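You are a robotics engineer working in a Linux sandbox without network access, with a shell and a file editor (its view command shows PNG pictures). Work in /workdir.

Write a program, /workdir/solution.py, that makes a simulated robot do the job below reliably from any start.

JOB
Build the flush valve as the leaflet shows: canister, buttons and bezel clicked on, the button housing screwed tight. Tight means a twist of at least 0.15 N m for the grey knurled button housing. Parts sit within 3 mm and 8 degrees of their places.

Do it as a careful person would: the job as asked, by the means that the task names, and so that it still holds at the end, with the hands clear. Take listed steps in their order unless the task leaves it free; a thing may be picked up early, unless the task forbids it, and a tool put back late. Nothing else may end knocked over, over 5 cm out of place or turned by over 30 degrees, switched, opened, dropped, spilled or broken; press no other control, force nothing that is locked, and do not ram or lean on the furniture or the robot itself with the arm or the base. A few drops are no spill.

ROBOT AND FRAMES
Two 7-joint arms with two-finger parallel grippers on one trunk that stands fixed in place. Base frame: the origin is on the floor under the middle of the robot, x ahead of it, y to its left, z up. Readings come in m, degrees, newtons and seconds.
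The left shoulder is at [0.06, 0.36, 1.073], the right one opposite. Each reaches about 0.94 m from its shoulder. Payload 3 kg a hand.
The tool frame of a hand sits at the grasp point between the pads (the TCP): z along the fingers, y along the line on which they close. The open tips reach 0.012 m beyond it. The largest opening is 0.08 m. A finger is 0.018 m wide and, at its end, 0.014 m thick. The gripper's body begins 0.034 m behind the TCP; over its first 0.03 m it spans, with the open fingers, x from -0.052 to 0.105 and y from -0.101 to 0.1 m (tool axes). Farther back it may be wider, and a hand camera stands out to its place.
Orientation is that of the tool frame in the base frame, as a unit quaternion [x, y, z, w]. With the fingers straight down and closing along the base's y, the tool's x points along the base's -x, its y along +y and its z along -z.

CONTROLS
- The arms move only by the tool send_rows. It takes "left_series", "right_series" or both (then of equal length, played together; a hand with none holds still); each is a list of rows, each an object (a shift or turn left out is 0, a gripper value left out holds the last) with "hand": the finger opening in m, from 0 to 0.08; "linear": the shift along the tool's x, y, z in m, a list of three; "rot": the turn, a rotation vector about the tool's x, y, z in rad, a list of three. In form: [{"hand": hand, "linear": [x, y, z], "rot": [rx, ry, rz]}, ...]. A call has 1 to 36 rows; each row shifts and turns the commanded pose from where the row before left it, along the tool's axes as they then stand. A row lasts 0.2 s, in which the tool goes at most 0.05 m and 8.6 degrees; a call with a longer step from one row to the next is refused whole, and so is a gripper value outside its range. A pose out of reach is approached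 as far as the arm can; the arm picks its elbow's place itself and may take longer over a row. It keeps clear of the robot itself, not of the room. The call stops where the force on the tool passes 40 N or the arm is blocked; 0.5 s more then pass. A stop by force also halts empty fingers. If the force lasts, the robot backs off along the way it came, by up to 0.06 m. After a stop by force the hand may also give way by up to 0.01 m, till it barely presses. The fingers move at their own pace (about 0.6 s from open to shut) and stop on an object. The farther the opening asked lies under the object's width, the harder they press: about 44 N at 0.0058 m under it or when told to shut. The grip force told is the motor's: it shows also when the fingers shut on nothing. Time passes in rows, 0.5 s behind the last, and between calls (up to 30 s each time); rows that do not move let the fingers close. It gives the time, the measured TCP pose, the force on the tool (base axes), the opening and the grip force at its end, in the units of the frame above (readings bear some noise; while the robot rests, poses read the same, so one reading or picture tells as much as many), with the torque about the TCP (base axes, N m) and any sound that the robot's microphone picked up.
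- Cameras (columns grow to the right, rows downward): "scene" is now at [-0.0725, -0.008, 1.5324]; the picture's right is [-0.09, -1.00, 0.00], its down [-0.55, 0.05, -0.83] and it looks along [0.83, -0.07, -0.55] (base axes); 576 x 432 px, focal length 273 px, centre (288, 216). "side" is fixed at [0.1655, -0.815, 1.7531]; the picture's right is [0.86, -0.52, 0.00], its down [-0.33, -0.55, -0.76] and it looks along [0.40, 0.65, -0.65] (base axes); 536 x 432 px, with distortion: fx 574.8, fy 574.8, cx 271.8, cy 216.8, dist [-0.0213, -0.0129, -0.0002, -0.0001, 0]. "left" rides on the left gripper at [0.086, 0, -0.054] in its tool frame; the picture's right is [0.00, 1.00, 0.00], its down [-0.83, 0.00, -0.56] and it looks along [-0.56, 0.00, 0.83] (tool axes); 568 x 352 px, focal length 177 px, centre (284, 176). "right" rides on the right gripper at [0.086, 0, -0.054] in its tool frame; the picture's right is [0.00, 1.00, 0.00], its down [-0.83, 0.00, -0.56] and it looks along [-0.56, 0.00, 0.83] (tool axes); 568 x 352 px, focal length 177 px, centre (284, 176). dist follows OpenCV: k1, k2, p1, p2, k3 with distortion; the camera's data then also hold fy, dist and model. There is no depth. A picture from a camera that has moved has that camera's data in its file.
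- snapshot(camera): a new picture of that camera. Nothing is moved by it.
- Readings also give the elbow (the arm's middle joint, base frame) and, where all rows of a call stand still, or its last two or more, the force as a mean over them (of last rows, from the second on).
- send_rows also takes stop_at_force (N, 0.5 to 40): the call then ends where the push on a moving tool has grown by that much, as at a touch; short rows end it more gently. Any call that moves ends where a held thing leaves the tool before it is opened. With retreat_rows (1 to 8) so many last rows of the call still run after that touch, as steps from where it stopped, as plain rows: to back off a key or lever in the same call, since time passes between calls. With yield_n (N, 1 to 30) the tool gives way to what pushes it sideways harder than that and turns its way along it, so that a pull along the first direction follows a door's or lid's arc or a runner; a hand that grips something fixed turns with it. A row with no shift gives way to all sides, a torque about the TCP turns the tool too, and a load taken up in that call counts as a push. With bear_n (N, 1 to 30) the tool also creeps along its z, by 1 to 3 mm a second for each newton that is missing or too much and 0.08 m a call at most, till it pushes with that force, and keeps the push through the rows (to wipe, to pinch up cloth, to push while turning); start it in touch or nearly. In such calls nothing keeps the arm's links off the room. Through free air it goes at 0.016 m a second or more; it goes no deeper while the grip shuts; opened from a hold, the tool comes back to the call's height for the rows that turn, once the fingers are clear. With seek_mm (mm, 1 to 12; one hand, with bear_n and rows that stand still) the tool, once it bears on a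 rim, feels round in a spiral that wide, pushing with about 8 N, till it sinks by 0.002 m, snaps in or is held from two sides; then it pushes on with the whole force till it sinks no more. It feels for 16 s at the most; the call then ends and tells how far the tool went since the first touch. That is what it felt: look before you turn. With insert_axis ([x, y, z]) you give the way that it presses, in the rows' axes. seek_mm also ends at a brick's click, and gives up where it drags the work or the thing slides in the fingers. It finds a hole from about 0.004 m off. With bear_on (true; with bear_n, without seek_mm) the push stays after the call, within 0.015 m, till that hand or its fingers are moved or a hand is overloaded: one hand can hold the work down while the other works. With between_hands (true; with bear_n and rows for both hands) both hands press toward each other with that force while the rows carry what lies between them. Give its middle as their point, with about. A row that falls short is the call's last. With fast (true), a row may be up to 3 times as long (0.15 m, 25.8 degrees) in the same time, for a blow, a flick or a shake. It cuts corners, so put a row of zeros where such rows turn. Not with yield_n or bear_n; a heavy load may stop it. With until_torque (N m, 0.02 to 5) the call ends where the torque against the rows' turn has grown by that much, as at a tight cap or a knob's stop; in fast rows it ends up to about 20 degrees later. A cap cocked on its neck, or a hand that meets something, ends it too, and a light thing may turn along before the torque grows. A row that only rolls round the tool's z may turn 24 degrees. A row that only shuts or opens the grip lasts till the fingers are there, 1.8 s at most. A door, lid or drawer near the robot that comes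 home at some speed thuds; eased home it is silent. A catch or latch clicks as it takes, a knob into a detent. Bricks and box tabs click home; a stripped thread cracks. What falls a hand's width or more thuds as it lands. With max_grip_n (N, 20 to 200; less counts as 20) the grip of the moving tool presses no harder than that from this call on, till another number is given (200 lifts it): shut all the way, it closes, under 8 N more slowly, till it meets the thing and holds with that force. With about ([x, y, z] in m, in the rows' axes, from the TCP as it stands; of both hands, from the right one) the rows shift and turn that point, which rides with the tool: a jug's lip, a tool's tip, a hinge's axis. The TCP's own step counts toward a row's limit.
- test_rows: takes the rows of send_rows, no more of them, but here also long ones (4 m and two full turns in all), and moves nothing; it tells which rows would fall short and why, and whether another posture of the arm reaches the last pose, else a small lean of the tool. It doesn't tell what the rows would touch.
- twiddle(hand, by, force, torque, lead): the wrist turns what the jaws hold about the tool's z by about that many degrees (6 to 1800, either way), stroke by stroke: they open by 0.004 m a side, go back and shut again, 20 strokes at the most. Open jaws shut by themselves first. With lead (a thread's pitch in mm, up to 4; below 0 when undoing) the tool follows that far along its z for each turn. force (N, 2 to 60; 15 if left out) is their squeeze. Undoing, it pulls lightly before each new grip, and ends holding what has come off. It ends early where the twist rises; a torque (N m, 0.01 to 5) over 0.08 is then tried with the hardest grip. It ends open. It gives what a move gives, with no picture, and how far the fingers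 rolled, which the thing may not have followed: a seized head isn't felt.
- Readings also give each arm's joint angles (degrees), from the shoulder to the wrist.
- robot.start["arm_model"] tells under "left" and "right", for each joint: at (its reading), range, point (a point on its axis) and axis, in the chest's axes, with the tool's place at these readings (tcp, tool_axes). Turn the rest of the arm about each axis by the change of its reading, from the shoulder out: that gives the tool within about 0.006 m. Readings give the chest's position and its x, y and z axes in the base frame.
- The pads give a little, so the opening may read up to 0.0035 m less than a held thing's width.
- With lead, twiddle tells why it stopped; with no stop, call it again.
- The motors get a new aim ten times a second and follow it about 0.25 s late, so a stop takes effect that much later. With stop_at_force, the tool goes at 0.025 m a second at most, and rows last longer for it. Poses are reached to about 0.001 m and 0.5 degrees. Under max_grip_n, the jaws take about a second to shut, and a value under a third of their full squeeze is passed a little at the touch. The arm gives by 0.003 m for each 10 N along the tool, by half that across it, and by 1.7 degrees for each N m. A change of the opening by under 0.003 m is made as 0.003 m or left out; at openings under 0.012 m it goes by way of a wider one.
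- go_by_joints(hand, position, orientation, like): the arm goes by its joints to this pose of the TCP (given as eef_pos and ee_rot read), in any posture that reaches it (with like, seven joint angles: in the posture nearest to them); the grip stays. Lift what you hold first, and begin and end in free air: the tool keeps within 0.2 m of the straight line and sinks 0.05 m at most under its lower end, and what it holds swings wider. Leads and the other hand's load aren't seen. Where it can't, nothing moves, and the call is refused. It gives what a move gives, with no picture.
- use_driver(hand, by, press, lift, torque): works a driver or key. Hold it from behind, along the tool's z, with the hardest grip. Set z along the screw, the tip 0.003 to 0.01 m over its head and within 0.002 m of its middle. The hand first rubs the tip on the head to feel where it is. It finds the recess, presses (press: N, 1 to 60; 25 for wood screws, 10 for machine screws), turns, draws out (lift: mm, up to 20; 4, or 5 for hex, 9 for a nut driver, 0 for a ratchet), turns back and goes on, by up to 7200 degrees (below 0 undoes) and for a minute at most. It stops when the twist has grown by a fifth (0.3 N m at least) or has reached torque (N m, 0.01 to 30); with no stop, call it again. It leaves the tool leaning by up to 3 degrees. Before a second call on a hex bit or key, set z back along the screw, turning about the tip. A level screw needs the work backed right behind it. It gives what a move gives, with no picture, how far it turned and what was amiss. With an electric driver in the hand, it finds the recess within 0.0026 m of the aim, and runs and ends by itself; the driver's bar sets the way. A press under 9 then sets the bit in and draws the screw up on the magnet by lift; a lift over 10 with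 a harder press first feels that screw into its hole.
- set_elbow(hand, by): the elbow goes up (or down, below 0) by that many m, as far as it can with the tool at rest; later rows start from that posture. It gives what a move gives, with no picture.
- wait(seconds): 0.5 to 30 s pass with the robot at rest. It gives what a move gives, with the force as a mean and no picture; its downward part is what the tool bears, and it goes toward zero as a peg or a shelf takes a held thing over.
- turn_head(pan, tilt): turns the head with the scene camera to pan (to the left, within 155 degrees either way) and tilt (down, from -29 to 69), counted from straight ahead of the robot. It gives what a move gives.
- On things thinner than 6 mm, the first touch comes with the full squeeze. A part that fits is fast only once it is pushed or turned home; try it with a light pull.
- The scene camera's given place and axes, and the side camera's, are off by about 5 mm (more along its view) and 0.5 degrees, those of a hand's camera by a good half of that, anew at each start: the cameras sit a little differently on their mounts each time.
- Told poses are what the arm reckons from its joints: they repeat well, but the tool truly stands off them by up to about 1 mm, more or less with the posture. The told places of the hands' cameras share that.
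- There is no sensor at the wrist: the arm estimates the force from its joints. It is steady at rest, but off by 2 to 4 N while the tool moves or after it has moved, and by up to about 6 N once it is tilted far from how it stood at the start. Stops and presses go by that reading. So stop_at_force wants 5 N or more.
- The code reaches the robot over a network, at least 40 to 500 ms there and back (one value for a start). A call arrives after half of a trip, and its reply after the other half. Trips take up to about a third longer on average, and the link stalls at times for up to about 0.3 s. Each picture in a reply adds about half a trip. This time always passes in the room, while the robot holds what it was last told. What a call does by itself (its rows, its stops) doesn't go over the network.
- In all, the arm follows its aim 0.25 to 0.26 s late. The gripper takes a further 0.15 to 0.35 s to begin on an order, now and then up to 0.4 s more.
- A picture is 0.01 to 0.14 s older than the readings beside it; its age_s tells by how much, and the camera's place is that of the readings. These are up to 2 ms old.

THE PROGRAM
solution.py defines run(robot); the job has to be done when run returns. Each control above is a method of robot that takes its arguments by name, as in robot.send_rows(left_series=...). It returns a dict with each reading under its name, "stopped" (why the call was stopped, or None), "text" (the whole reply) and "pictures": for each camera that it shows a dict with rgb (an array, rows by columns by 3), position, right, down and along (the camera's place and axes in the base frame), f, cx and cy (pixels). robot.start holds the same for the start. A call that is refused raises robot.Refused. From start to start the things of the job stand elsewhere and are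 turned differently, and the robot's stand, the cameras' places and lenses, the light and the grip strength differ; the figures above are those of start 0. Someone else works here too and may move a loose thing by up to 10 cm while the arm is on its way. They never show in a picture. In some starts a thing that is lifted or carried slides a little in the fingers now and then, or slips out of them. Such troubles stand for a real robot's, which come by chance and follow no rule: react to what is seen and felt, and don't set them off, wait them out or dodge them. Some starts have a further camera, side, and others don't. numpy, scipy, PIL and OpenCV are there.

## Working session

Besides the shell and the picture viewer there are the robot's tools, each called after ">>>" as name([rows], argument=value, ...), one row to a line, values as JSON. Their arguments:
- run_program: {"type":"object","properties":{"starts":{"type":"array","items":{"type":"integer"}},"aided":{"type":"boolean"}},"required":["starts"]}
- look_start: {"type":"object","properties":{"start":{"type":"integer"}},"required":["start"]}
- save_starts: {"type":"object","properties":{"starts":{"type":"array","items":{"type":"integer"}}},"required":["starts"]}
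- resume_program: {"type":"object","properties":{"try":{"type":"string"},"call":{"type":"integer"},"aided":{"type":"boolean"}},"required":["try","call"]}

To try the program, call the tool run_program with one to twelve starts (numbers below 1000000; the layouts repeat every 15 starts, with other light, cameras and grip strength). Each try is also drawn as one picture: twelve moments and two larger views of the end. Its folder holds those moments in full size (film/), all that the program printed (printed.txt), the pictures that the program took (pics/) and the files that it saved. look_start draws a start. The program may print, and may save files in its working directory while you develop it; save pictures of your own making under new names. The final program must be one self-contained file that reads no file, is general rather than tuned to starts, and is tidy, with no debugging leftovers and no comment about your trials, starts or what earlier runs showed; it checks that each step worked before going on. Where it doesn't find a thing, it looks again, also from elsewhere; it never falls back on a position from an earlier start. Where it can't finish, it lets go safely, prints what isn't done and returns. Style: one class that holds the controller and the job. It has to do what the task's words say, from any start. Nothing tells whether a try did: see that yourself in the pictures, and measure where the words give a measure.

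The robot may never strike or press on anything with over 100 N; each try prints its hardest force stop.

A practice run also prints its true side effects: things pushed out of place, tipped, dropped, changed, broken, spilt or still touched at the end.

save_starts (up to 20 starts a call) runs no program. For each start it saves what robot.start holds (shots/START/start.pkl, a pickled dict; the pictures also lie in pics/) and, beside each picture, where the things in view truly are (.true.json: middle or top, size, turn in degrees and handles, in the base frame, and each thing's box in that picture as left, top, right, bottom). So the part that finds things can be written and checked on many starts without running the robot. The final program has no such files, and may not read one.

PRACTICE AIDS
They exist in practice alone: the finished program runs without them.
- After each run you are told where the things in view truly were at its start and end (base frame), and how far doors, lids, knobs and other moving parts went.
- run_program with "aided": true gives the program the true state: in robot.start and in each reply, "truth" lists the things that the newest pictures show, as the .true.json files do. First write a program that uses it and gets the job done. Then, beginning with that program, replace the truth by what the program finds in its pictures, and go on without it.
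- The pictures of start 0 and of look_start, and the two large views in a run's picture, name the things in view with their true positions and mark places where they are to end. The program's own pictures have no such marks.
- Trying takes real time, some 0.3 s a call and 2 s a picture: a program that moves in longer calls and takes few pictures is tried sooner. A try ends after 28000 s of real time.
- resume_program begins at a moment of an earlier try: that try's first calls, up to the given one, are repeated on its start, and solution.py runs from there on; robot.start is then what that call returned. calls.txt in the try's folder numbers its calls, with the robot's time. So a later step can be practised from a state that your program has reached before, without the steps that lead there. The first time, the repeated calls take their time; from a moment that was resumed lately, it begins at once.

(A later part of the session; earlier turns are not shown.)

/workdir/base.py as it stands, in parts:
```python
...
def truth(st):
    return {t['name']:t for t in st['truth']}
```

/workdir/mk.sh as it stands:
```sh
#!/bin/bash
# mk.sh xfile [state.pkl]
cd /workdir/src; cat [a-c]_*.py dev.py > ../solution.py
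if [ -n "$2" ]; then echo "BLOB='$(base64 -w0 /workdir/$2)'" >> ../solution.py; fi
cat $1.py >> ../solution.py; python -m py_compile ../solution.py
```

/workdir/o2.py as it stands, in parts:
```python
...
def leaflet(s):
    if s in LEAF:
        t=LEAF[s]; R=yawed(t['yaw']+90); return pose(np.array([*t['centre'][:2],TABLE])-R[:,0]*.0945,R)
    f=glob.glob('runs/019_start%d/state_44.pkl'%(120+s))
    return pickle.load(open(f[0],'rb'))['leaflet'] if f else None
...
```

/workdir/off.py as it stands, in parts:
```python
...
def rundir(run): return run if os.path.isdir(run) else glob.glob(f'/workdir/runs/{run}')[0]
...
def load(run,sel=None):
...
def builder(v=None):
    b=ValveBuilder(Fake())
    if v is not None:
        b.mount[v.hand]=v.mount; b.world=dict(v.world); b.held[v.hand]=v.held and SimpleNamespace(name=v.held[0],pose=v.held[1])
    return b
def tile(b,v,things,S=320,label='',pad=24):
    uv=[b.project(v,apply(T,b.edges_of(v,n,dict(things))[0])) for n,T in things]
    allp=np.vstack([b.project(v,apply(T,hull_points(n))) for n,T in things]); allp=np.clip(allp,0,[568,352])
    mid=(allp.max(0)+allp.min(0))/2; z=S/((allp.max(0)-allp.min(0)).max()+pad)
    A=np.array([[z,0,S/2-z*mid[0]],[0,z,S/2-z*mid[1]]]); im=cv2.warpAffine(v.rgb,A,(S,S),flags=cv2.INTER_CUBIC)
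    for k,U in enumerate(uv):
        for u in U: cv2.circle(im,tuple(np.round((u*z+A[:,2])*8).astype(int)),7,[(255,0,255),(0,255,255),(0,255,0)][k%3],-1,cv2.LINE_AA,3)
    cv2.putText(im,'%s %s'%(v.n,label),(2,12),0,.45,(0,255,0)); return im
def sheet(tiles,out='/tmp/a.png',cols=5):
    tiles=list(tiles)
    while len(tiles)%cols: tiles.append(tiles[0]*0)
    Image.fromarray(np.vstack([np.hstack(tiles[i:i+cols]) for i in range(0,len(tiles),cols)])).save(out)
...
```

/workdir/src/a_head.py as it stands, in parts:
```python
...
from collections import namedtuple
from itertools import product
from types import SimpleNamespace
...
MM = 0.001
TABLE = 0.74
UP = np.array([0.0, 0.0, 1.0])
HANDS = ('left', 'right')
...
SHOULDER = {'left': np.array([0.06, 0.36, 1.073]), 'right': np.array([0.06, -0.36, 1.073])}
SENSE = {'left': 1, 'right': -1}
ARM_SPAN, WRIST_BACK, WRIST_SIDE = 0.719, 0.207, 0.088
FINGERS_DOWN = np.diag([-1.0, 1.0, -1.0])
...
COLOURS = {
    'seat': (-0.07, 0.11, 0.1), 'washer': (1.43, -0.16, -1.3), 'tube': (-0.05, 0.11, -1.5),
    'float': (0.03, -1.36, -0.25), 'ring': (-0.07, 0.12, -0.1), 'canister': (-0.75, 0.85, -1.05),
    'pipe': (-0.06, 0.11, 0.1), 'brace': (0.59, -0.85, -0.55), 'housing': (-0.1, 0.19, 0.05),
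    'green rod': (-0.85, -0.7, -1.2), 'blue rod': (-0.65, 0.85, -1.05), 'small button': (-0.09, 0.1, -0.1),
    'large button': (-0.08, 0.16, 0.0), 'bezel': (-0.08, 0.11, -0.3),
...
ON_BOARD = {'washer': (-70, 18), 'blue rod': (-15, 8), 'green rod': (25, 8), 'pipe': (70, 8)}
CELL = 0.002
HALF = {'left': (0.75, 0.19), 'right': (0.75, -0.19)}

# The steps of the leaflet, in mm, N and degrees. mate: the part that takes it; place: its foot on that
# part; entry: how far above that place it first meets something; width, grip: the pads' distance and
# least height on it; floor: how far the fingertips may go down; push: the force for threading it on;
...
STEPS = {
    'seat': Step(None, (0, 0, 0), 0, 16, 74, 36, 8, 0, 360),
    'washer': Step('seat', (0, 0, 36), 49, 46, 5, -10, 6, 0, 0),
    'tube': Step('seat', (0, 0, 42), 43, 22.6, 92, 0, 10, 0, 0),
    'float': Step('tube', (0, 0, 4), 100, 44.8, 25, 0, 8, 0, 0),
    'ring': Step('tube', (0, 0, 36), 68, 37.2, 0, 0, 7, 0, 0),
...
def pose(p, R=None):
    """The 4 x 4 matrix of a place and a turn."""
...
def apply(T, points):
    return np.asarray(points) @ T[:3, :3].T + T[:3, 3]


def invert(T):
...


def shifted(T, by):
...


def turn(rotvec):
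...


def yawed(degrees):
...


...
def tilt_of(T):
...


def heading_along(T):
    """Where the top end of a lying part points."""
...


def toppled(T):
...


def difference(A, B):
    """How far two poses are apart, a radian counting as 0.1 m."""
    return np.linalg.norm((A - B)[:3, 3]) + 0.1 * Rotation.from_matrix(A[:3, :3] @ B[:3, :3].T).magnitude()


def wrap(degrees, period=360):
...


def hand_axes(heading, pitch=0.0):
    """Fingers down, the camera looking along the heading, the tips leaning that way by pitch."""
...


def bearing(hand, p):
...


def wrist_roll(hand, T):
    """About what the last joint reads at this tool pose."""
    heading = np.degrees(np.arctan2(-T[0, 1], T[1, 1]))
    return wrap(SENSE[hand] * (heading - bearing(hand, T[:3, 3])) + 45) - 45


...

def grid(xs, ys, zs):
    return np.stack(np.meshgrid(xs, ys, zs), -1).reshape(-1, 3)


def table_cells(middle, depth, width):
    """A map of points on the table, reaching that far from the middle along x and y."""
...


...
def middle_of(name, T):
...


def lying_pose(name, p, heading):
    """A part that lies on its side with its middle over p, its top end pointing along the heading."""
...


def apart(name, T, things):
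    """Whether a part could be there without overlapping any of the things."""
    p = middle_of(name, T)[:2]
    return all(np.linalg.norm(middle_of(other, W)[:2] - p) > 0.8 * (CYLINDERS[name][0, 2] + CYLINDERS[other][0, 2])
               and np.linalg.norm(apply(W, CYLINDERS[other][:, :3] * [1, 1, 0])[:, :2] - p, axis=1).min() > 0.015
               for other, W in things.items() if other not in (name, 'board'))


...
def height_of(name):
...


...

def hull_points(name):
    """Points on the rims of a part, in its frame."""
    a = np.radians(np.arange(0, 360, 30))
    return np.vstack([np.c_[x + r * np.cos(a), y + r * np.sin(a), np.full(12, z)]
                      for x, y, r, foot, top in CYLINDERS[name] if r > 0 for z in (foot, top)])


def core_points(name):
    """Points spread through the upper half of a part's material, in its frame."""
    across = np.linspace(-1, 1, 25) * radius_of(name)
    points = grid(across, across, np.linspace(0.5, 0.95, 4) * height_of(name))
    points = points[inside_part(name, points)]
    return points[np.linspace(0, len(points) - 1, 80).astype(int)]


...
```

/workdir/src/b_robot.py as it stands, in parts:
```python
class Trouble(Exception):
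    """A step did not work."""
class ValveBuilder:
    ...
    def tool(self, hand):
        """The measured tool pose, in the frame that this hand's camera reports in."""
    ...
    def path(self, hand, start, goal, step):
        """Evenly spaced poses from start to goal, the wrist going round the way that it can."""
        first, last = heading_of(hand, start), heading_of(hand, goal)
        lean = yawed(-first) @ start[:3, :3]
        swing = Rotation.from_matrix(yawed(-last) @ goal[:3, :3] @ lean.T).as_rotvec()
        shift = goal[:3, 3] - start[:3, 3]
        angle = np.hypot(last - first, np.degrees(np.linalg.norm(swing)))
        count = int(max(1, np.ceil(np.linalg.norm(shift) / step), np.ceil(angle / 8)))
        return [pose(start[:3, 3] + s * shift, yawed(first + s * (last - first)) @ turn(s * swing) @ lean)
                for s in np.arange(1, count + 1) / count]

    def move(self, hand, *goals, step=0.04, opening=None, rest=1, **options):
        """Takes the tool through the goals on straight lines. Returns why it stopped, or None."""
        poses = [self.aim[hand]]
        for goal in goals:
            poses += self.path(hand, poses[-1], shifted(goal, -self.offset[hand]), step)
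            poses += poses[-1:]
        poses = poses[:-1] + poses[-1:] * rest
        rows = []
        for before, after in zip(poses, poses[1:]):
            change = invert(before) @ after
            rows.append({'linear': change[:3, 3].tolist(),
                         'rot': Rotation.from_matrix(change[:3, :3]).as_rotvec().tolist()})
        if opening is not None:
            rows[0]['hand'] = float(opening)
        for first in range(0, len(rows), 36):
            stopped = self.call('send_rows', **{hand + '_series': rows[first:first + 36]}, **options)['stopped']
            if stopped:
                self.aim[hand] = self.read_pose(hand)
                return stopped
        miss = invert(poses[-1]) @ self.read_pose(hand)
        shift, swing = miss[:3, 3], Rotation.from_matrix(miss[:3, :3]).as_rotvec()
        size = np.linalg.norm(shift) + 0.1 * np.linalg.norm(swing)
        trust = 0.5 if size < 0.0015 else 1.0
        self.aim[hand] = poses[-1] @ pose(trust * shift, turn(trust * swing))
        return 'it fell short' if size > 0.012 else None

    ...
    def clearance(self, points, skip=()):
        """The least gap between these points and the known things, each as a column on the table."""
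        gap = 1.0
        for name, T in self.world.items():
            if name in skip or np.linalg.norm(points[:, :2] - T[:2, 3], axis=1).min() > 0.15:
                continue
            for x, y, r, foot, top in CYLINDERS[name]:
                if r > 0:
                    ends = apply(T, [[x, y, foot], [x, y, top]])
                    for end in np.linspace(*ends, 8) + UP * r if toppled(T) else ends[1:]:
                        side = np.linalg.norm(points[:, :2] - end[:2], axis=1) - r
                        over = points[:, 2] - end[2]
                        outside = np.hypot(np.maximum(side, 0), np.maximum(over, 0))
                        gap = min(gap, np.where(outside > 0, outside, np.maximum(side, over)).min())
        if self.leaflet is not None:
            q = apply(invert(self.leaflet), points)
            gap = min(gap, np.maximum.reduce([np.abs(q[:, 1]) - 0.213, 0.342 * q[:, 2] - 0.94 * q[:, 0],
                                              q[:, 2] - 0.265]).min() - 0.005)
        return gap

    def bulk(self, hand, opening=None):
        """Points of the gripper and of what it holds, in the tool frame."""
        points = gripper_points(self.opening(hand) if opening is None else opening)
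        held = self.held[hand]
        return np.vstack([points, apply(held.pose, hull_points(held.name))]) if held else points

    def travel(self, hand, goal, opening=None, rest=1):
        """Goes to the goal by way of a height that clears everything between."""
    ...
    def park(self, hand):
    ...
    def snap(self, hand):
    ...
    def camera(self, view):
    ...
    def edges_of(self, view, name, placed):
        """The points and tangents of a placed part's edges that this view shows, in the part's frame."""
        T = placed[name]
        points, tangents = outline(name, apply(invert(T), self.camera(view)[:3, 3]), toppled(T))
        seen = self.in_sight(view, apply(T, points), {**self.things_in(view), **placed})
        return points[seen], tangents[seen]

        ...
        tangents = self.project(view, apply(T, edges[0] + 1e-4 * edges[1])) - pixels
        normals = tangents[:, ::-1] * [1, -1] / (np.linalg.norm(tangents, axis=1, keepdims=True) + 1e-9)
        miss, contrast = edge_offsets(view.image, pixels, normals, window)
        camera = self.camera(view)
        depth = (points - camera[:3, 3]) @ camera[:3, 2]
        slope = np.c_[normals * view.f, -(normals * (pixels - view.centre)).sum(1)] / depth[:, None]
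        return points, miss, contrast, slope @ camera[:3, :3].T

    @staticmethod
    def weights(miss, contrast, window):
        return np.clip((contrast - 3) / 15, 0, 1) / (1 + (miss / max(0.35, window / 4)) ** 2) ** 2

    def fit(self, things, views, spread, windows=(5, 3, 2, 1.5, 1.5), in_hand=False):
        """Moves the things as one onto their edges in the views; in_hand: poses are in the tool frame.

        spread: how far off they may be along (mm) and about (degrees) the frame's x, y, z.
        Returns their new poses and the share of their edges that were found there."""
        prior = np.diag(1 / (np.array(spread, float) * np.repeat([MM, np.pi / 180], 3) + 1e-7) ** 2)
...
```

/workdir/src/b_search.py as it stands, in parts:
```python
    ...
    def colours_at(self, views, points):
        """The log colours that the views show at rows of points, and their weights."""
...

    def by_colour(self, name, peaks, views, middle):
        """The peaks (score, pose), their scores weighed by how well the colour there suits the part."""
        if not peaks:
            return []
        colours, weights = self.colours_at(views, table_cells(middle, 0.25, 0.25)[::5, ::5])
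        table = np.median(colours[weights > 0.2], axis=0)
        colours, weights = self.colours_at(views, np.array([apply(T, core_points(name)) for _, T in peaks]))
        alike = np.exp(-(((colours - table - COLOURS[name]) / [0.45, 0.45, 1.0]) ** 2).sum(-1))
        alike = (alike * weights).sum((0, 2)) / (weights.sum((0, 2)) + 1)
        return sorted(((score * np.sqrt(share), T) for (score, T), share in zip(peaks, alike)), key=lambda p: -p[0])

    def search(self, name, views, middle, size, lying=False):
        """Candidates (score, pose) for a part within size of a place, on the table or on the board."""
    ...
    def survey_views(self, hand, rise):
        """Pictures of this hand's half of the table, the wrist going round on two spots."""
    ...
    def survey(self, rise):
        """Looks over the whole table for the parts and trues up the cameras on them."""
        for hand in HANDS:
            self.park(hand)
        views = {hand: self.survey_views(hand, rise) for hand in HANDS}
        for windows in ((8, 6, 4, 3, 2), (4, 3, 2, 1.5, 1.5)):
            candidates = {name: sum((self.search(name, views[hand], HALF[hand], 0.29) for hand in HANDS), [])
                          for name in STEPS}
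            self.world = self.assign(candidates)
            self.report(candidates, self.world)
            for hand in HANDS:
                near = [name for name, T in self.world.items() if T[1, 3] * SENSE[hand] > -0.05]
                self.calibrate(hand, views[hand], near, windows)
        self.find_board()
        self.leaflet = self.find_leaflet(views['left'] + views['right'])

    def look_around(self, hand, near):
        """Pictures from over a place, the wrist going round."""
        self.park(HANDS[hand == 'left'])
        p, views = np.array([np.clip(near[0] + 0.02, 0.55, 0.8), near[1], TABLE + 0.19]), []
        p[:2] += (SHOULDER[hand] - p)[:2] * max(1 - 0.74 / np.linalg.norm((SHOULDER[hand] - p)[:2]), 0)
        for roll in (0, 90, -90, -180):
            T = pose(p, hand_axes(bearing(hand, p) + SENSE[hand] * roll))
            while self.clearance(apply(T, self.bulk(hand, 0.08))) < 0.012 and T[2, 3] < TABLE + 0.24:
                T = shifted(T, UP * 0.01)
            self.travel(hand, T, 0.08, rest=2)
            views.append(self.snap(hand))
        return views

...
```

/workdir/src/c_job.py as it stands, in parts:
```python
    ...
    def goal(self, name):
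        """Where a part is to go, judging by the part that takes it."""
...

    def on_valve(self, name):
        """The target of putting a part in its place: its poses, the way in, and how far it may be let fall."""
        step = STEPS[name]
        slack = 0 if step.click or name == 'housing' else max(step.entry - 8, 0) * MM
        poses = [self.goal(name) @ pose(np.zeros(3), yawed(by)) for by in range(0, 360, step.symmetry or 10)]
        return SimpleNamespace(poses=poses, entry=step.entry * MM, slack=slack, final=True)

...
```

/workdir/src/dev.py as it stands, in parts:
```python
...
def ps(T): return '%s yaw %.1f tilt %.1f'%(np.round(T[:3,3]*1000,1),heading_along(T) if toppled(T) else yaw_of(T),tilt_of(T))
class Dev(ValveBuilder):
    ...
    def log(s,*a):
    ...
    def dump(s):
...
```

View /tmp/a.png

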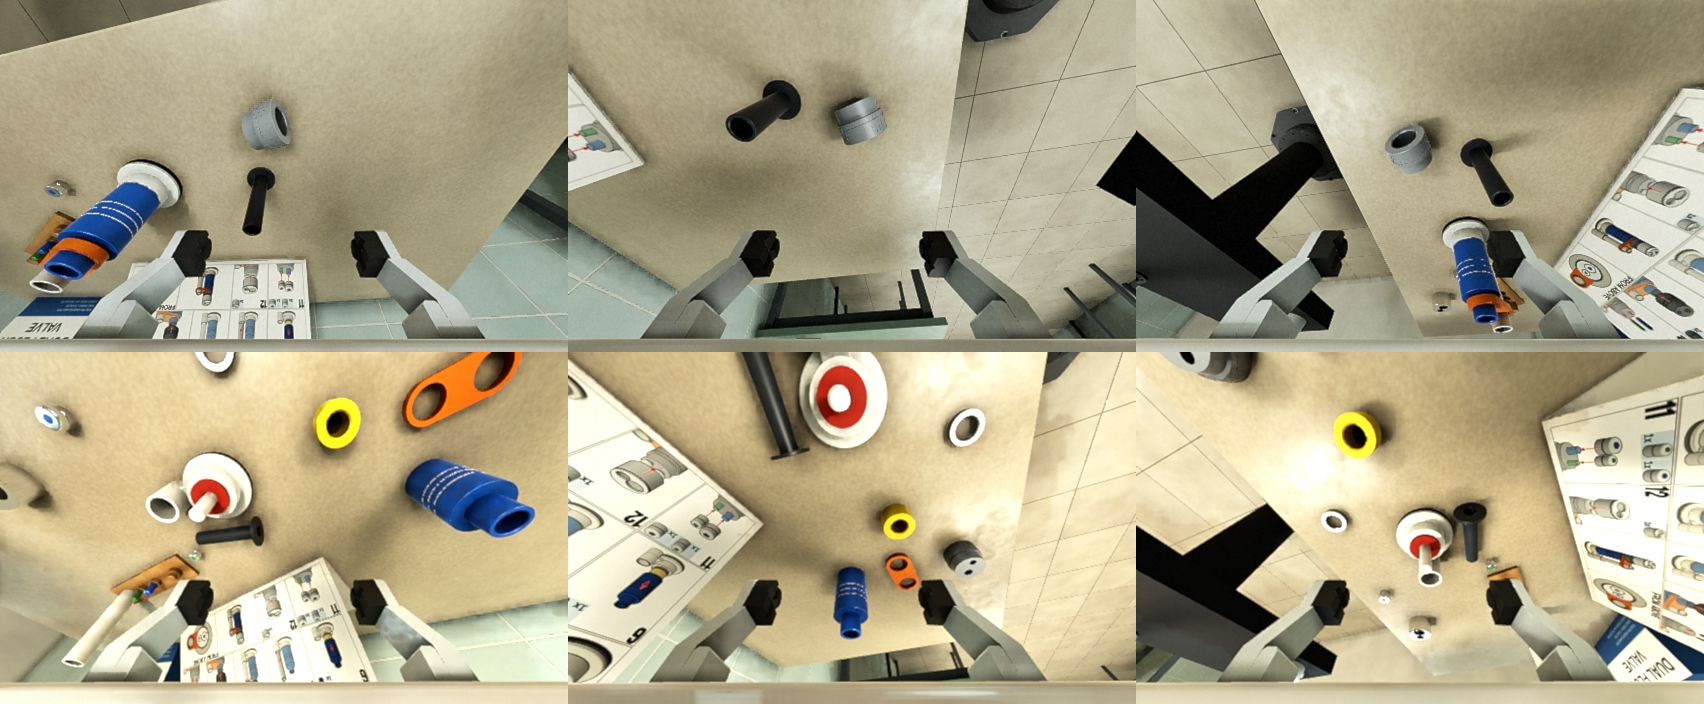

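```bash
cd /workdir && cp -r src src_v2 && python - <<'EOF'
import re
p='src/a_head.py'; s=open(p).read()
a=s.index('def wrist_roll(hand, T):'); b=s.index('def grid(')
s=s[:a]+'''def lean_of(T):
    """The least turn that takes the fingers from straight down to where they point, as a rotation vector."""
    axis = np.cross(T[:3, 2], UP)
    return axis / (np.linalg.norm(axis) + 1e-9) * np.radians(180 - tilt_of(T))


def wrist_roll(hand, T):
    """About what the last joint would read at this tool pose without the lean."""
    across = turn(-lean_of(T)) @ T[:3, 1]
    return wrap(SENSE[hand] * (np.degrees(np.arctan2(-across[0], across[1])) - bearing(hand, T[:3, 3])) + 45) - 45


def heading_of(hand, T):
    """The hand's heading, counted the way round that the last joint permits."""
    return bearing(hand, T[:3, 3]) + SENSE[hand] * wrist_roll(hand, T)


def posture(hand, T):
    """With the elbow up: how far the arm could still stretch, the wrist's place and its three joint angles."""
    fingers = T[:3, 2]
    flange = T[:3, 3] - WRIST_BACK * fingers
    forearm = flange - SHOULDER[hand]
    for _ in range(3):
        side = forearm - (forearm @ fingers) * fingers
        side /= np.linalg.norm(side) + 1e-9
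        wrist = flange - WRIST_SIDE * side
        span = np.linalg.norm(wrist - SHOULDER[hand])
        bend = np.arccos(min((FOREARM ** 2 + span ** 2 - UPPER_ARM ** 2) / (2 * FOREARM * span), 1))
        dip = np.arcsin((SHOULDER[hand] - wrist)[2] / span) + bend + FOREARM_SKEW
        out, across, _ = yawed(bearing(hand, wrist)).T
        forearm = np.cos(dip) * out - np.sin(dip) * UP
    hinge = np.cross(side, fingers)
    angles = np.degrees([np.arctan2(np.cross(across, hinge) @ forearm, across @ hinge), np.arccos(forearm @ fingers),
                         SENSE[hand] * np.arctan2(np.cross(T[:3, 1], hinge) @ fingers, T[:3, 1] @ hinge)])
    return SimpleNamespace(spare=UPPER_ARM + FOREARM - span, wrist=wrist, twist=abs(angles[0]), bend=angles[1],
                           roll=wrap(angles[2] + 45) - 45)


def spare_reach(hand, T):
    return posture(hand, T).spare


'''+s[b:]
s=s.replace("ARM_SPAN, WRIST_BACK, WRIST_SIDE = 0.719, 0.207, 0.088","UPPER_ARM, FOREARM, FOREARM_SKEW, WRIST_BACK, WRIST_SIDE = 0.3265, 0.3925, 0.211, 0.207, 0.088")
open(p,'w').write(s)
p='src/b_robot.py'; s=open(p).read()
a=s.index("        lean = yawed(-first)"); b=s.index("    def move(")
s=s[:a]+'''        lean, swing, shift = lean_of(start), lean_of(goal) - lean_of(start), goal[:3, 3] - start[:3, 3]
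        angle = abs(last - first) + np.degrees(np.linalg.norm(swing))
        count = int(max(1, np.ceil(np.linalg.norm(shift) / step), np.ceil(angle / 8)))
        return [pose(start[:3, 3] + s * shift, turn(lean + s * swing) @ hand_axes(first + s * (last - first)))
                for s in np.arange(1, count + 1) / count]

'''+s[b:]
open(p,'w').write(s)
EOF
cat > /tmp/t4.py <<'EOF'
exec(open('off.py').read())
import ast
rows=[]
for d in glob.glob('runs/020*')+glob.glob('runs/019*')[:4]:
    D=pickle.load(open(d+'/trace.pkl','rb'))
    for n,c,kw,t,_ in D['trace']:
        if c=='send_rows':
            h='left' if 'left_series' in kw else 'right'
            g=lambda k:ast.literal_eval(re.search(h+k+r': (\[.*?\])',t).group(1))
            T=pose(g('_eef_pos'),Rotation.from_quat(g('_ee_rot')).as_matrix()); q=g('_joint angles'); P=posture(h,T)
            rows.append([h=='left',180-tilt_of(T),q[2],q[3],abs(q[4]),P.twist,q[5],P.bend,q[6],P.roll,wrist_roll(h,T),P.spare*1000])
R=np.array(rows); np.set_printoptions(precision=0,linewidth=150)
print(len(R),np.percentile(abs(R[:,8]-R[:,9]),[50,90,99]),np.percentile(abs(R[:,6]-R[:,7]),[50,90,99]))
print(R[np.random.default_rng(0).permutation(np.where(R[:,1]>25)[0])[:22]])
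print(R[np.argsort(R[:,11])[:200:25]])
EOF
python /tmp/t4.py
cat > src/x6.py <<'EOF'
def run(robot):
    b=Dev(robot); rng=np.random.default_rng(1); out=[]
    for hand in HANDS: b.park(hand)
    for i in range(500):
        hand=HANDS[i%2]
        p=np.array([rng.uniform(.58,.9),SENSE[hand]*rng.uniform(-.1,.3),rng.uniform(.76,.96)])
        lean=rng.uniform(0,85); d=bearing(hand,p)+rng.uniform(-130,130)
        R=turn(np.cross(yawed(d)[:,0],UP)*np.radians(lean))@hand_axes(rng.uniform(0,360))
        T=pose(p,R)
        if spare_reach(hand,T)<-0.01: continue
        P=[b.aim[hand]]+b.path(hand,b.aim[hand],T,0.04)
        if len(P)>37: P=[P[int(round(k))] for k in np.linspace(0,len(P)-1,37)]
        rows=[]
        for A,B in zip(P,P[1:]):
            C=invert(A)@B; rows.append({'linear':C[:3,3].tolist(),'rot':Rotation.from_matrix(C[:3,:3]).as_rotvec().tolist()})
        try: r=robot.test_rows(**{hand+'_series':rows})
        except robot.Refused as e: r={'text':'REFUSED '+str(e)}
        out.append((hand,T,len(rows),{k:v for k,v in r.items() if k!='pictures'}))
    pickle.dump(out,open('tests.pkl','wb')); print(len(out))
EOF
./mk.sh x6
```

```text
2425 [ 9. 29. 69.] [ 1. 13. 39.]
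[[   1.   68.  -34.  100.  163.  163.   35.   29. -142. -166.   -6.  132.]
 [   1.   68.  -31.  100.  163.  163.   34.   29. -144. -166.   -6.  132.]
 [   1.   26.   12.   94.   17.    0.   22.   21.   11.    0.   -0.  122.]
 [   1.   28.  -16.  124.   16.   30.  -10.   12. -121.  -87. -115.  239.]
 [   1.   47.  -47.   57.   99.   48.   44.   24.  -38.  -26.   12.   31.]
 [   1.   40.   41.   97.    1.   55.   14.   26.   -8.  -39.    6.  116.]
 [   1.   40.    1.   73.   24.   16.   11.   11.   27.   20.    7.   59.]
 [   1.   45.    5.   62.   15.    0.    5.    5.   10.    0.   -0.   34.]
 [   1.   68.  -34.  100.  163.  164.   35.   29. -142. -167.   -6.  133.]
 [   1.   68.  -30.   99.  163.  164.   34.   29. -145. -167.   -6.  132.]
 [   1.   25.  -68.  115.  111.    6.   47.    9. -171. -110. -116.  240.]
 [   1.   25.  -72.  118.  106.    1.   49.    6. -170. -116. -116.  253.]
 [   0.   27.   26.   60.    6.   29.   62.   65.  -63.  -72.  -55.   28.]
 [   1.   46.   -4.   98.   16.    0.  -12.   12.   18.    1.    0.  134.]
 [   1.   40.   -3.   67.   23.   19.   10.   10.   31.   26.   10.   44.]
 [   1.   28.  -46.  117.  100.    1.   22.   10. -200. -129. -131.  258.]
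 [   1.   68.  -40.  101.  164.  165.   35.   28. -137. -168.   -6.  134.]
 [   1.   45.  -59.   59.   88.    6.   28.    8.  -33.    8.    3.   41.]
 [   1.   25.  -83.  121.   95.   10.   55.    9. -166. -107. -116.  265.]
 [   1.   30.  -32.  108.   65.   11.    8.    8. -209. -155. -165.  199.]
 [   1.   26.   12.   95.   17.    0.   21.   20.   11.    1.    0.  123.]
 [   0.   27.   23.   58.    7.   31.   55.   59.  -67.  -76.  -55.   24.]]
[[   1.   13.   13.   27.   16.    4.   92.   92.  -40.  -42.  -43.   -0.]
 [   1.    0.   47.   48.   44.    0.   77.   70.  -55.  -68.  -68.   15.]
 [   1.    0.   32.   53.   28.    0.   74.   71. -180. -190. -190.   19.]
 [   0.    0.   14.   55.   12.    0.   75.   74.   40.   36.   36.   21.]
 [   1.   22.   -2.   56.   24.   23.   69.   69.   35.   36.   50.   22.]
 [   1.   10.   46.   57.   43.   12.   58.   52.  -58.  -78.  -70.   28.]
 [   1.    0.   -7.   62.    6.    0.   69.   69.   97.  100.  100.   33.]
 [   1.    0.   22.   62.   19.    0.   66.   65.  -75.  -83.  -83.   35.]]
```

>>> run_program(starts=[1], aided=true)

```text
start 1: the program ran to its end; ended at 49 s after 404 calls; force stops 0; side effects: none; picture: runs/021_start1/film.png
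truly, at the start (base frame, m): valve seat middle [0.749, -0.016, 0.782], turned -57.0 degrees; red seal washer middle [0.801, -0.245, 0.761], turned -94.0 degrees; black piston tube middle [0.932, 0.15, 0.792], turned -123.0 degrees; yellow float middle [0.712, 0.119, 0.756], turned -93.0 degrees; steel weight ring middle [0.624, 0.054, 0.745], turned -52.0 degrees; white overflow pipe middle [0.792, -0.385, 0.81], turned -94.0 degrees; orange pipe brace middle [0.724, 0.266, 0.745], turned -121.0 degrees; blue push rod middle [0.798, -0.3, 0.763], turned -94.0 degrees; green push rod middle [0.795, -0.34, 0.763], turned -94.0 degrees; blue valve canister middle [0.827, 0.283, 0.796], turned -67.0 degrees; grey knurled button housing middle [0.581, 0.314, 0.76], turned -75.0 degrees; large flush button middle [0.834, -0.134, 0.749], turned -76.0 degrees; small flush button middle [0.673, -0.238, 0.749], turned -90.0 degrees; chrome button bezel middle [0.586, -0.119, 0.756], turned -84.0 degrees; valve parts board middle [0.797, -0.315, 0.755], turned -94.0 degrees
truly, at the end (base frame, m): valve seat middle [0.749, -0.016, 0.782], turned -57.0 degrees; red seal washer middle [0.801, -0.245, 0.761], turned -94.0 degrees; black piston tube middle [0.932, 0.15, 0.792], turned -123.0 degrees; yellow float middle [0.712, 0.119, 0.756], turned -93.0 degrees; steel weight ring middle [0.624, 0.054, 0.745], turned -52.0 degrees; white overflow pipe middle [0.792, -0.385, 0.81], turned -94.0 degrees; orange pipe brace middle [0.724, 0.266, 0.745], turned -121.0 degrees; blue push rod middle [0.798, -0.3, 0.763], turned -94.0 degrees; green push rod middle [0.795, -0.34, 0.763], turned -94.0 degrees; blue valve canister middle [0.827, 0.283, 0.796], turned -67.0 degrees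; grey knurled button housing middle [0.581, 0.314, 0.76], turned -75.0 degrees; large flush button middle [0.834, -0.134, 0.749], turned -76.0 degrees; small flush button middle [0.673, -0.238, 0.749], turned -90.0 degrees; chrome button bezel middle [0.586, -0.119, 0.756], turned -84.0 degrees; valve parts board middle [0.797, -0.315, 0.755], turned -94.0 degrees
402
```

```bash
cd /workdir && cat > /tmp/t5.py <<'EOF'
exec(open('off.py').read())
O=pickle.load(open('runs/021_start1/tests.pkl','rb'))
print(O[0][3]); print([o[3]['text'] for o in O if 'short' in o[3]['text']][3])
rows=[]
for h,T,n,r in O:
    t=r['text']; P=posture(h,T)
    why=re.findall(r'joint (\d) at its end',t); code=int(why[0]) if why else 8 if 'stretched' in t else 9 if 'short by' in t else 0
    rows.append([code,180-tilt_of(T),P.spare*1000,P.twist,P.bend,P.roll,wrist_roll(h,T),T[0,3]*1000,SENSE[h]*T[1,3]*1000,T[2,3]*1000])
R=np.array(rows); np.set_printoptions(precision=0,linewidth=150,threshold=100000)
print(np.bincount(R[:,0].astype(int)))
ok=(R[:,2]>10)&(abs(R[:,5]+45)<150)
print('pred ok',ok.sum(),'fail among them',(R[ok,0]>0).sum()); print(R[ok&(R[:,0]>0)][:60])
print('bend<20',((R[:,4]<20)&ok).sum(),'twist>120',((R[:,3]>120)&ok).sum())
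EOF
python /tmp/t5.py | cut -c1-600
```

```text
{'stopped': None, 'text': 'left hand would fall short: row 33, 34, 35, 36 (row 33: joint 2, 7 at its end (1 is at the shoulder); short by 0.008 m and 6.0 degrees; another posture of the arm reaches the last pose)', 'left hand would fall short': 'row 33, 34, 35, 36 (row 33: joint 2, 7 at its end (1 is at the shoulder); short by 0.008 m and 6.0 degrees; another posture of the arm reaches the last pose)', 'truth': [{'name': 'valve seat', 'centre': [0.749, -0.016, 0.782], 'size': [0.124, 0.094, 0.085], 'yaw': -57.0, 'tilt': 0, 'foot_top_z': [0.74, 0.825]}, {'name': 'red seal washer', 'centre': [0.
left hand would fall short: row 18, 19, 20, 21, 22, 23 (row 18: joint 5 at its end (1 is at the shoulder); short by 0.005 m and 2.0 degrees; another posture of the arm reaches the last pose)
[377   0   0   0   0   2   0   1   4  18]
pred ok 304 fail among them 15
[[   9.   81.  147.  111.   69.   55. -201.  744.  280.  789.]
 [   9.   65.  167.  167.   33. -130.   66.  742.  214.  819.]
 [   9.   66.  320.  167.   43.  -19. -212.  604.  285.  868.]
 [   5.   78.  277.  174.   62.  -62.  124.  648.  211.  816.]
 [   9.   79.  238.  156.   48. -102.  106.  718.  255.  927.]
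 [   9.   80.   49.   80.   88. -181.  131.  718.   12.  890.]
 [   5.   81.  105.  171.   32. -118.   51.  741.  -69.  947.]
 [   9.   81.  175.   77.   86.   61. -225.  584.  156.  806.]
 [   9.   67.   93.   66.   82. -189.  126.  697.  107.  915.]
 [   9.   79.   56.   82.   82. -191.  108.  645.  -63.  788.]
 [   9.   75.   88.  107.   44.   61. -210.  827.   70.  951.]
 [   9.   74.  189.  142.   54. -157.   64.  723.  232.  786.]
 [   9.   81.  115.  156.   37.   73. -138.  778.   19.  929.]
 [   9.   67.  277.  154.   49.   30. -177.  617.  178.  818.]
 [   9.   79.  103.  178.   32.   20. -157.  761.  -29.  913.]]
bend<20 39 twist>120 32
```

```bash
cd /workdir && python - <<'EOF'
p='src/b_search.py'; s=open(p).read()
a=s.index('    def by_colour('); b=s.index('    @staticmethod\n    def assign')
s=s[:a]+'''    def likeness(self, name, poses, views, middle):
        """For each pose, how well the colours that the views show there suit the part, from 0 to 1."""
        colours, weights = self.colours_at(views, table_cells(middle, 0.25, 0.25)[::5, ::5])
        table = np.median(colours[weights > 0.2], axis=0)
        colours, weights = self.colours_at(views, np.array([apply(T, core_points(name)) for T in poses]))
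        alike = np.exp(-(((colours - table - COLOURS[name]) / [0.45, 0.45, 1.0]) ** 2).sum(-1))
        return np.sqrt((alike * weights).sum((0, 2)) / (weights.sum((0, 2)) + 1))

    def search(self, name, views, middle, size, foot, lying=False):
        """Candidates (score, pose), the best first, for a part within size of a place and at that height."""
        peaks = (self.line_peaks if lying else self.circle_peaks)(name, foot, views, table_cells(middle, size, size))
        peaks = [(score, T) for score, T in peaks if self.leaflet_gap(middle_of(name, T)[None]) > 0]
        alike = self.likeness(name, [T for _, T in peaks], views, middle) if peaks else []
        return sorted(((score * share, T) for (score, T), share in zip(peaks, alike)), key=lambda peak: -peak[0])

'''+s[b:]
s=s.replace('''        for windows in ((8, 6, 4, 3, 2), (4, 3, 2, 1.5, 1.5)):
            candidates = {name: sum((self.search(name, views[hand], HALF[hand], 0.29) for hand in HANDS), [])
                          for name in STEPS}''','''        for windows in ((8, 8, 6, 6, 4, 4, 3, 2), (4, 3, 3, 2, 2, 1.5, 1.5)):
            candidates = {name: [peak for hand in HANDS for peak in self.search(
                name, views[hand], HALF[hand], 0.29, ON_BOARD.get(name, (0, 0))[1] * MM)] for name in STEPS}''')
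a=s.index('    def look_around(')
s=s[:a]+'''    def look_around(self, near):
        """Pictures from over a place, the wrist going round."""
        hand, other = sorted(HANDS, key=lambda hand: np.linalg.norm(near - SHOULDER[hand]))
        self.park(other)
        p, views = np.array([np.clip(near[0] + 0.02, 0.55, 0.8), near[1], TABLE + 0.19]), []
        p[:2] += (SHOULDER[hand] - p)[:2] * max(1 - 0.74 / np.linalg.norm((SHOULDER[hand] - p)[:2]), 0)
        for roll in (0, 90, -90, -180):
            T = pose(p, hand_axes(bearing(hand, p) + SENSE[hand] * roll))
            while self.clearance(apply(T, self.bulk(hand, 0.08))) < 0.012 and T[2, 3] < TABLE + 0.24:
                T = shifted(T, UP * 0.01)
            self.travel(hand, T, 0.08, rest=2)
            views.append(self.snap(hand))
        return views

    def weigh(self, name, views, T):
        """Fits a part from a rough pose, and scores the outcome by its edges and its colour."""
        views = sorted(views, key=lambda view: np.linalg.norm((self.camera(view) - T)[:3, 3]))[:4]
        free = askew(T)
        found, share = self.fit({name: T}, views, (6, 6, 0.3 + 3 * free, 8 * free, 8 * free, 12), (9, 6, 4, 3, 2, 1.5))
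        T, place = found[name] if free else shifted(found[name], UP * (T - found[name])[2, 3]), middle_of(name, T)
        possible = (apply(T, hull_points(name))[:, 2].min() > TABLE - 0.003
                    and (apart(name, T, self.world) or self.near_goal(name, T))
                    and all(np.linalg.norm(middle_of(name, T) - p) > 0.008 for p in self.false_leads))
        return Lead(possible * share * self.likeness(name, [T], views, place)[0], middle_of(name, T), {name: T})

    def locate(self, name, views, middle, size):
        """The best lead that the views give to a part that stands, lies, leans or has fallen onto the valve."""
        def best(foot, lying):
            peaks = self.search(name, views, middle, size, foot * MM, lying)
            return [T for _, T in peaks if apart(name, T, self.world)][:3]

        poses = [T for foot in {0, ON_BOARD.get(name, (0, 0))[1]} for T in best(foot, False)]
        if height_of(name) > 0.015:
            for T in best(0, True):
                poses += [T, lying_pose(name, middle_of(name, T) * [1, 1, 0] + UP * TABLE, heading_along(T) + 180)]
        if name == list(STEPS)[len(self.built)]:
            poses += [shifted(self.goal(name), UP * z) for z in np.linspace(0, min(STEPS[name].entry, 12), 3) * MM]
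        leads = [self.weigh(name, views, T) for T in poses] + [Lead(0.0, middle, {name: pose(middle)})]
        for trial in range(90):
            leads.sort(key=lambda lead: -lead.score)
            if leads[0].score > SURE:
                break
            k = trial % min(len(leads), 6 - trial // 20)
            lead = self.weigh(name, views, jolted(name, leads[k].poses[name], self.dice))
            leads[k] = max(leads[k], lead, key=lambda lead: lead.score)
        self.log('   leads', trial, *['%.2f %s;' % (l.score, ps(l.poses[name])) for l in leads[:3]])
        return max(leads, key=lambda lead: lead.score)

    def locate_valve(self, views, middle, size):
        """The best lead that the views give to the valve, shifted or turned as a whole."""
        seat, leads = self.world['seat'], []
        places = [pose(seat[:3, 3], yawed(by) @ seat[:3, :3]) for by in range(-36, 13, 12)]
        for _, T in self.search('seat', views, middle, size, 0)[:4]:
            places += [T, pose(T[:3, 3], seat[:3, :3])]
        for T in places:
            near = sorted(views, key=lambda view: np.linalg.norm((self.camera(view) - T)[:3, 3]))[:4]
            found, share = self.fit({name: T @ invert(seat) @ self.world[name] for name in self.built}, near,
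                                    (5, 5, 0, 0, 0, 8), (8, 5, 3, 2, 1.5, 1.5))
            leads.append(Lead(share, found['seat'][:3, 3], found))
        return max(leads, key=lambda lead: lead.score)

    def find_again(self, name, near):
        """Looks for a part round about where it was last, and then wherever a look over the table points to."""
        locate = self.locate_valve if name == 'seat' else partial(self.locate, name)
        for hand in (None, *sorted(HANDS, key=lambda hand: np.linalg.norm(near - SHOULDER[hand]))):
            if hand:
                self.park(HANDS[hand == 'left'])
                near = locate(self.survey_views(hand, 0.04), HALF[hand], 0.29).place
            for _ in range(2):
                lead = locate(self.look_around(near), near, 0.17)
                if lead.score > LIKELY:
                    return self.world.update(lead.poses)
                near, before = lead.place, near
                if np.linalg.norm((near - before)[:2]) < 0.04:
                    break
        raise Trouble(f'the {name} is not to be found')
'''
open(p,'w').write(s)

p='src/b_robot.py'; s=open(p).read()
a=s.index("        if self.leaflet is not None:"); b=s.index("    def bulk(")
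s=s[:a]+'''        return min(gap, self.leaflet_gap(points))

    def leaflet_gap(self, points):
        """The least gap between these points and the leaflet, which leans back on its stand."""
        if self.leaflet is None:
            return 1.0
        x, y, z = apply(invert(self.leaflet), points).T
        return np.maximum.reduce([np.abs(y) - 0.213, 0.342 * z - 0.94 * x, z - 0.265]).min() - 0.005

'''+s[b:]
s=s.replace("self.camera(view)[:3, 3]), toppled(T))","self.camera(view)[:3, 3]), askew(T))").replace("UP * r if toppled(T) else","UP * r if askew(T) else")
open(p,'w').write(s)

p='src/a_head.py'; s=open(p).read()
s=s.replace("from itertools","from functools import lru_cache, partial\nfrom itertools")
s=s.replace("def difference(",'''def askew(T):
    return tilt_of(T) > 5


def difference(''')
s=s.replace("def apart(",'''def jolted(name, T, dice):
    """The pose turned about the part's foot or middle and shifted, by chance, with its lowest point kept as low."""
    size = dice.choice([0.4, 1, 2.5])
    pivot = apply(T, UP * height_of(name) * dice.choice([0, 0.5]))
    moved = pose(pivot + dice.normal(0, 0.005, 3), turn(dice.normal(0, 0.2 * size, 3))) @ pose(-pivot) @ T
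    before, after = (apply(W, hull_points(name))[:, 2].min() for W in (T, moved))
    return shifted(moved, UP * (dice.choice([max(before, TABLE), TABLE]) - after))


def apart(''')
s=s.replace("def hull_points(","@lru_cache\ndef hull_points(").replace("def core_points(","@lru_cache\ndef core_points(")
s=s.replace("CELL = 0.002\n","""CELL = 0.002
# A lead to a lost thing: its score, where it points, and the poses that it gives.
Lead = namedtuple('Lead', 'score place poses')
LIKELY, SURE = 0.4, 0.6
""")
open(p,'w').write(s)

p='src/c_job.py'; s=open(p).read()
s=s.replace("    def on_valve(",'''    def near_goal(self, name, T):
        """Whether a part stands in its place or on the way down to it."""
        return STEPS[name].mate in self.built and np.linalg.norm((T - self.goal(name))[:2, 3]) < 0.003 and not toppled(T)

    def on_valve(''')
open(p,'w').write(s)
EOF
cat > o8.py <<'EOF'
"""re-runs locate on recorded look-around views"""
exec(open('off.py').read())
CASES=[('020_start133','tube',(98,104)),('020_start133','housing',(318,324)),('020_start134','tube',(130,136)),('020_start139','tube',(83,89)),
('020_start132','tube',(85,91)),('020_start132','canister',(216,224)),('020_start140','float',(125,131)),('020_start134','canister',(278,284)),('020_start134','housing',(379,387)),('020_start132','float',(141,147))]
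tiles=[]
for r,name,(a,z) in [CASES[int(k)] for k in sys.argv[1:]] or CASES:
    V,tr=load(r,lambda i,n:a<=n<=z); views=list(V.values())[-4:]; v=views[-1]
    b=builder(v); b.log=lambda *a:print(*a); b.world.pop(name,None); b.built=list(STEPS)[:list(STEPS).index(name)]
    S=pickle.load(open(rundir(r)+'/state_44.pkl','rb')); b.leaflet=S['leaflet']
    t=time.process_time(); near=np.mean([w.tool[:3,3] for w in views],0)-[.02,0,0]
    print(r,name,list(V),'truth',ps(v.truth[name]))
    L=b.locate(name,views,near,.17); print('   %.1fs'%(time.process_time()-t),L.place*1000)
    tiles+=[tile(b,w,list(L.poses.items()),170,name+' %.2f'%L.score) for w in views]
sheet(tiles,cols=8)
EOF
python o8.py
```

```text
020_start133 tube [98, 100, 102, 104] truth [767. 241. 790.] yaw -68.0 tilt 50.0
   leads 89 0.44 [740.8 213.2 756.2] yaw -25.0 tilt 39.5; 0.25 [787.7 284.3 781.6] yaw -118.0 tilt 105.6; 0.24 [752.9 287.7 810.9] yaw -91.7 tilt 125.5;
   8.2s [765.66 235.05 796.3 ]
020_start133 housing [318, 320, 322, 324] truth [643. 236. 767.] yaw 157.0 tilt 101.0
   leads 89 0.39 [659.4 239.1 768.4] yaw -160.6 tilt 93.0; 0.39 [627.7 231.9 771.2] yaw 17.7 tilt 103.0; 0.38 [657.6 256.1 764.4] yaw -114.9 tilt 59.0;
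   8.3s [640.56 232.5  767.34]
020_start134 tube [130, 132, 134, 136] truth [918. 200. 757.] yaw 88.0 tilt 97.0
   leads 89 0.30 [851.7 236.1 768.3] yaw -41.4 tilt 85.4; 0.25 [851.  194.9 761.7] yaw -0.2 tilt 93.1; 0.23 [925.4 150.1 761.8] yaw 112.3 tilt 95.2;
   7.1s [890.61 201.85 772.51]
020_start139 tube [83, 85, 87, 89] truth [794. -24. 757.] yaw 152.0 tilt 97.0
   leads 21 0.76 [801.5  27.5 762.5] yaw -98.6 tilt 96.7; 0.23 [772.8  14.7 776.3] yaw -82.3 tilt 103.1; 0.18 [801.6   8.  740. ] yaw 0.2 tilt 0.0;
   2.7s [793.81 -23.55 756.45]
020_start132 tube [85, 87, 89, 91] truth [787. 156. 757.] yaw 120.0 tilt 97.0
   leads 41 0.80 [743.9 126.1 762.9] yaw 34.3 tilt 96.9; 0.23 [729.6 130.7 761.7] yaw 36.8 tilt 96.3; 0.22 [795.8 197.6 810.8] yaw -108.5 tilt 126.8;
   4.3s [786.54 155.14 756.67]
020_start132 canister [217, 219, 221, 223] truth [903. 128. 769.] yaw -15.0 tilt 90.0
   leads 0 0.68 [917.4 181.  767.5] yaw -105.3 tilt 89.5; 0.30 [890.   73.6 766.5] yaw 76.8 tilt 88.4; 0.17 [854.9 176.4 767.5] yaw -12.3 tilt 89.0;
   1.2s [902.69 127.26 767.99]
020_start140 float [125, 127, 129, 131] truth [807. 236. 761.] yaw 106.0 tilt 90.0
   leads 0 0.65 [823.2 241.  761.6] yaw -164.5 tilt 91.4; 0.65 [792.3 232.2 761.6] yaw 16.2 tilt 90.7; 0.23 [806.4 236.2 740. ] yaw 1.0 tilt 0.0;
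   0.9s [808.08 236.74 761.17]
020_start134 canister [278, 280, 282, 284] truth [858. 306. 740.] yaw -71.0 tilt 0.0
   leads 0 0.61 [859.2 305.9 740. ] yaw 2.5 tilt 0.0; 0.20 [899.8 247.7 769.1] yaw 131.6 tilt 90.0; 0.19 [823.2 305.8 769.3] yaw 7.2 tilt 90.3;
   1.2s [859.23 305.92 795.75]
020_start134 housing [379, 381, 383, 385, 387] truth [684. 123.  27.] yaw 92.0 tilt 101.0
   leads 89 0.45 [751.2  -7.  887.5] yaw -68.4 tilt 0.0; 0.31 [490.7 253.  772.9] yaw -1.2 tilt 109.3; 0.22 [509.4 254.8 741.7] yaw 93.3 tilt 7.7;
   6.2s [751.16  -6.97 907.51]
020_start132 float [141, 143, 145, 147] truth [733. 258. 740.] yaw -102.0 tilt 0.0
   leads 0 0.71 [731.8 258.  740. ] yaw 0.5 tilt 0.0; 0.23 [739.2 275.3 761.6] yaw -115.7 tilt 90.7; 0.20 [725.8 246.9 759.9] yaw 65.5 tilt 88.6;
   0.8s [731.81 257.95 755.75]
```

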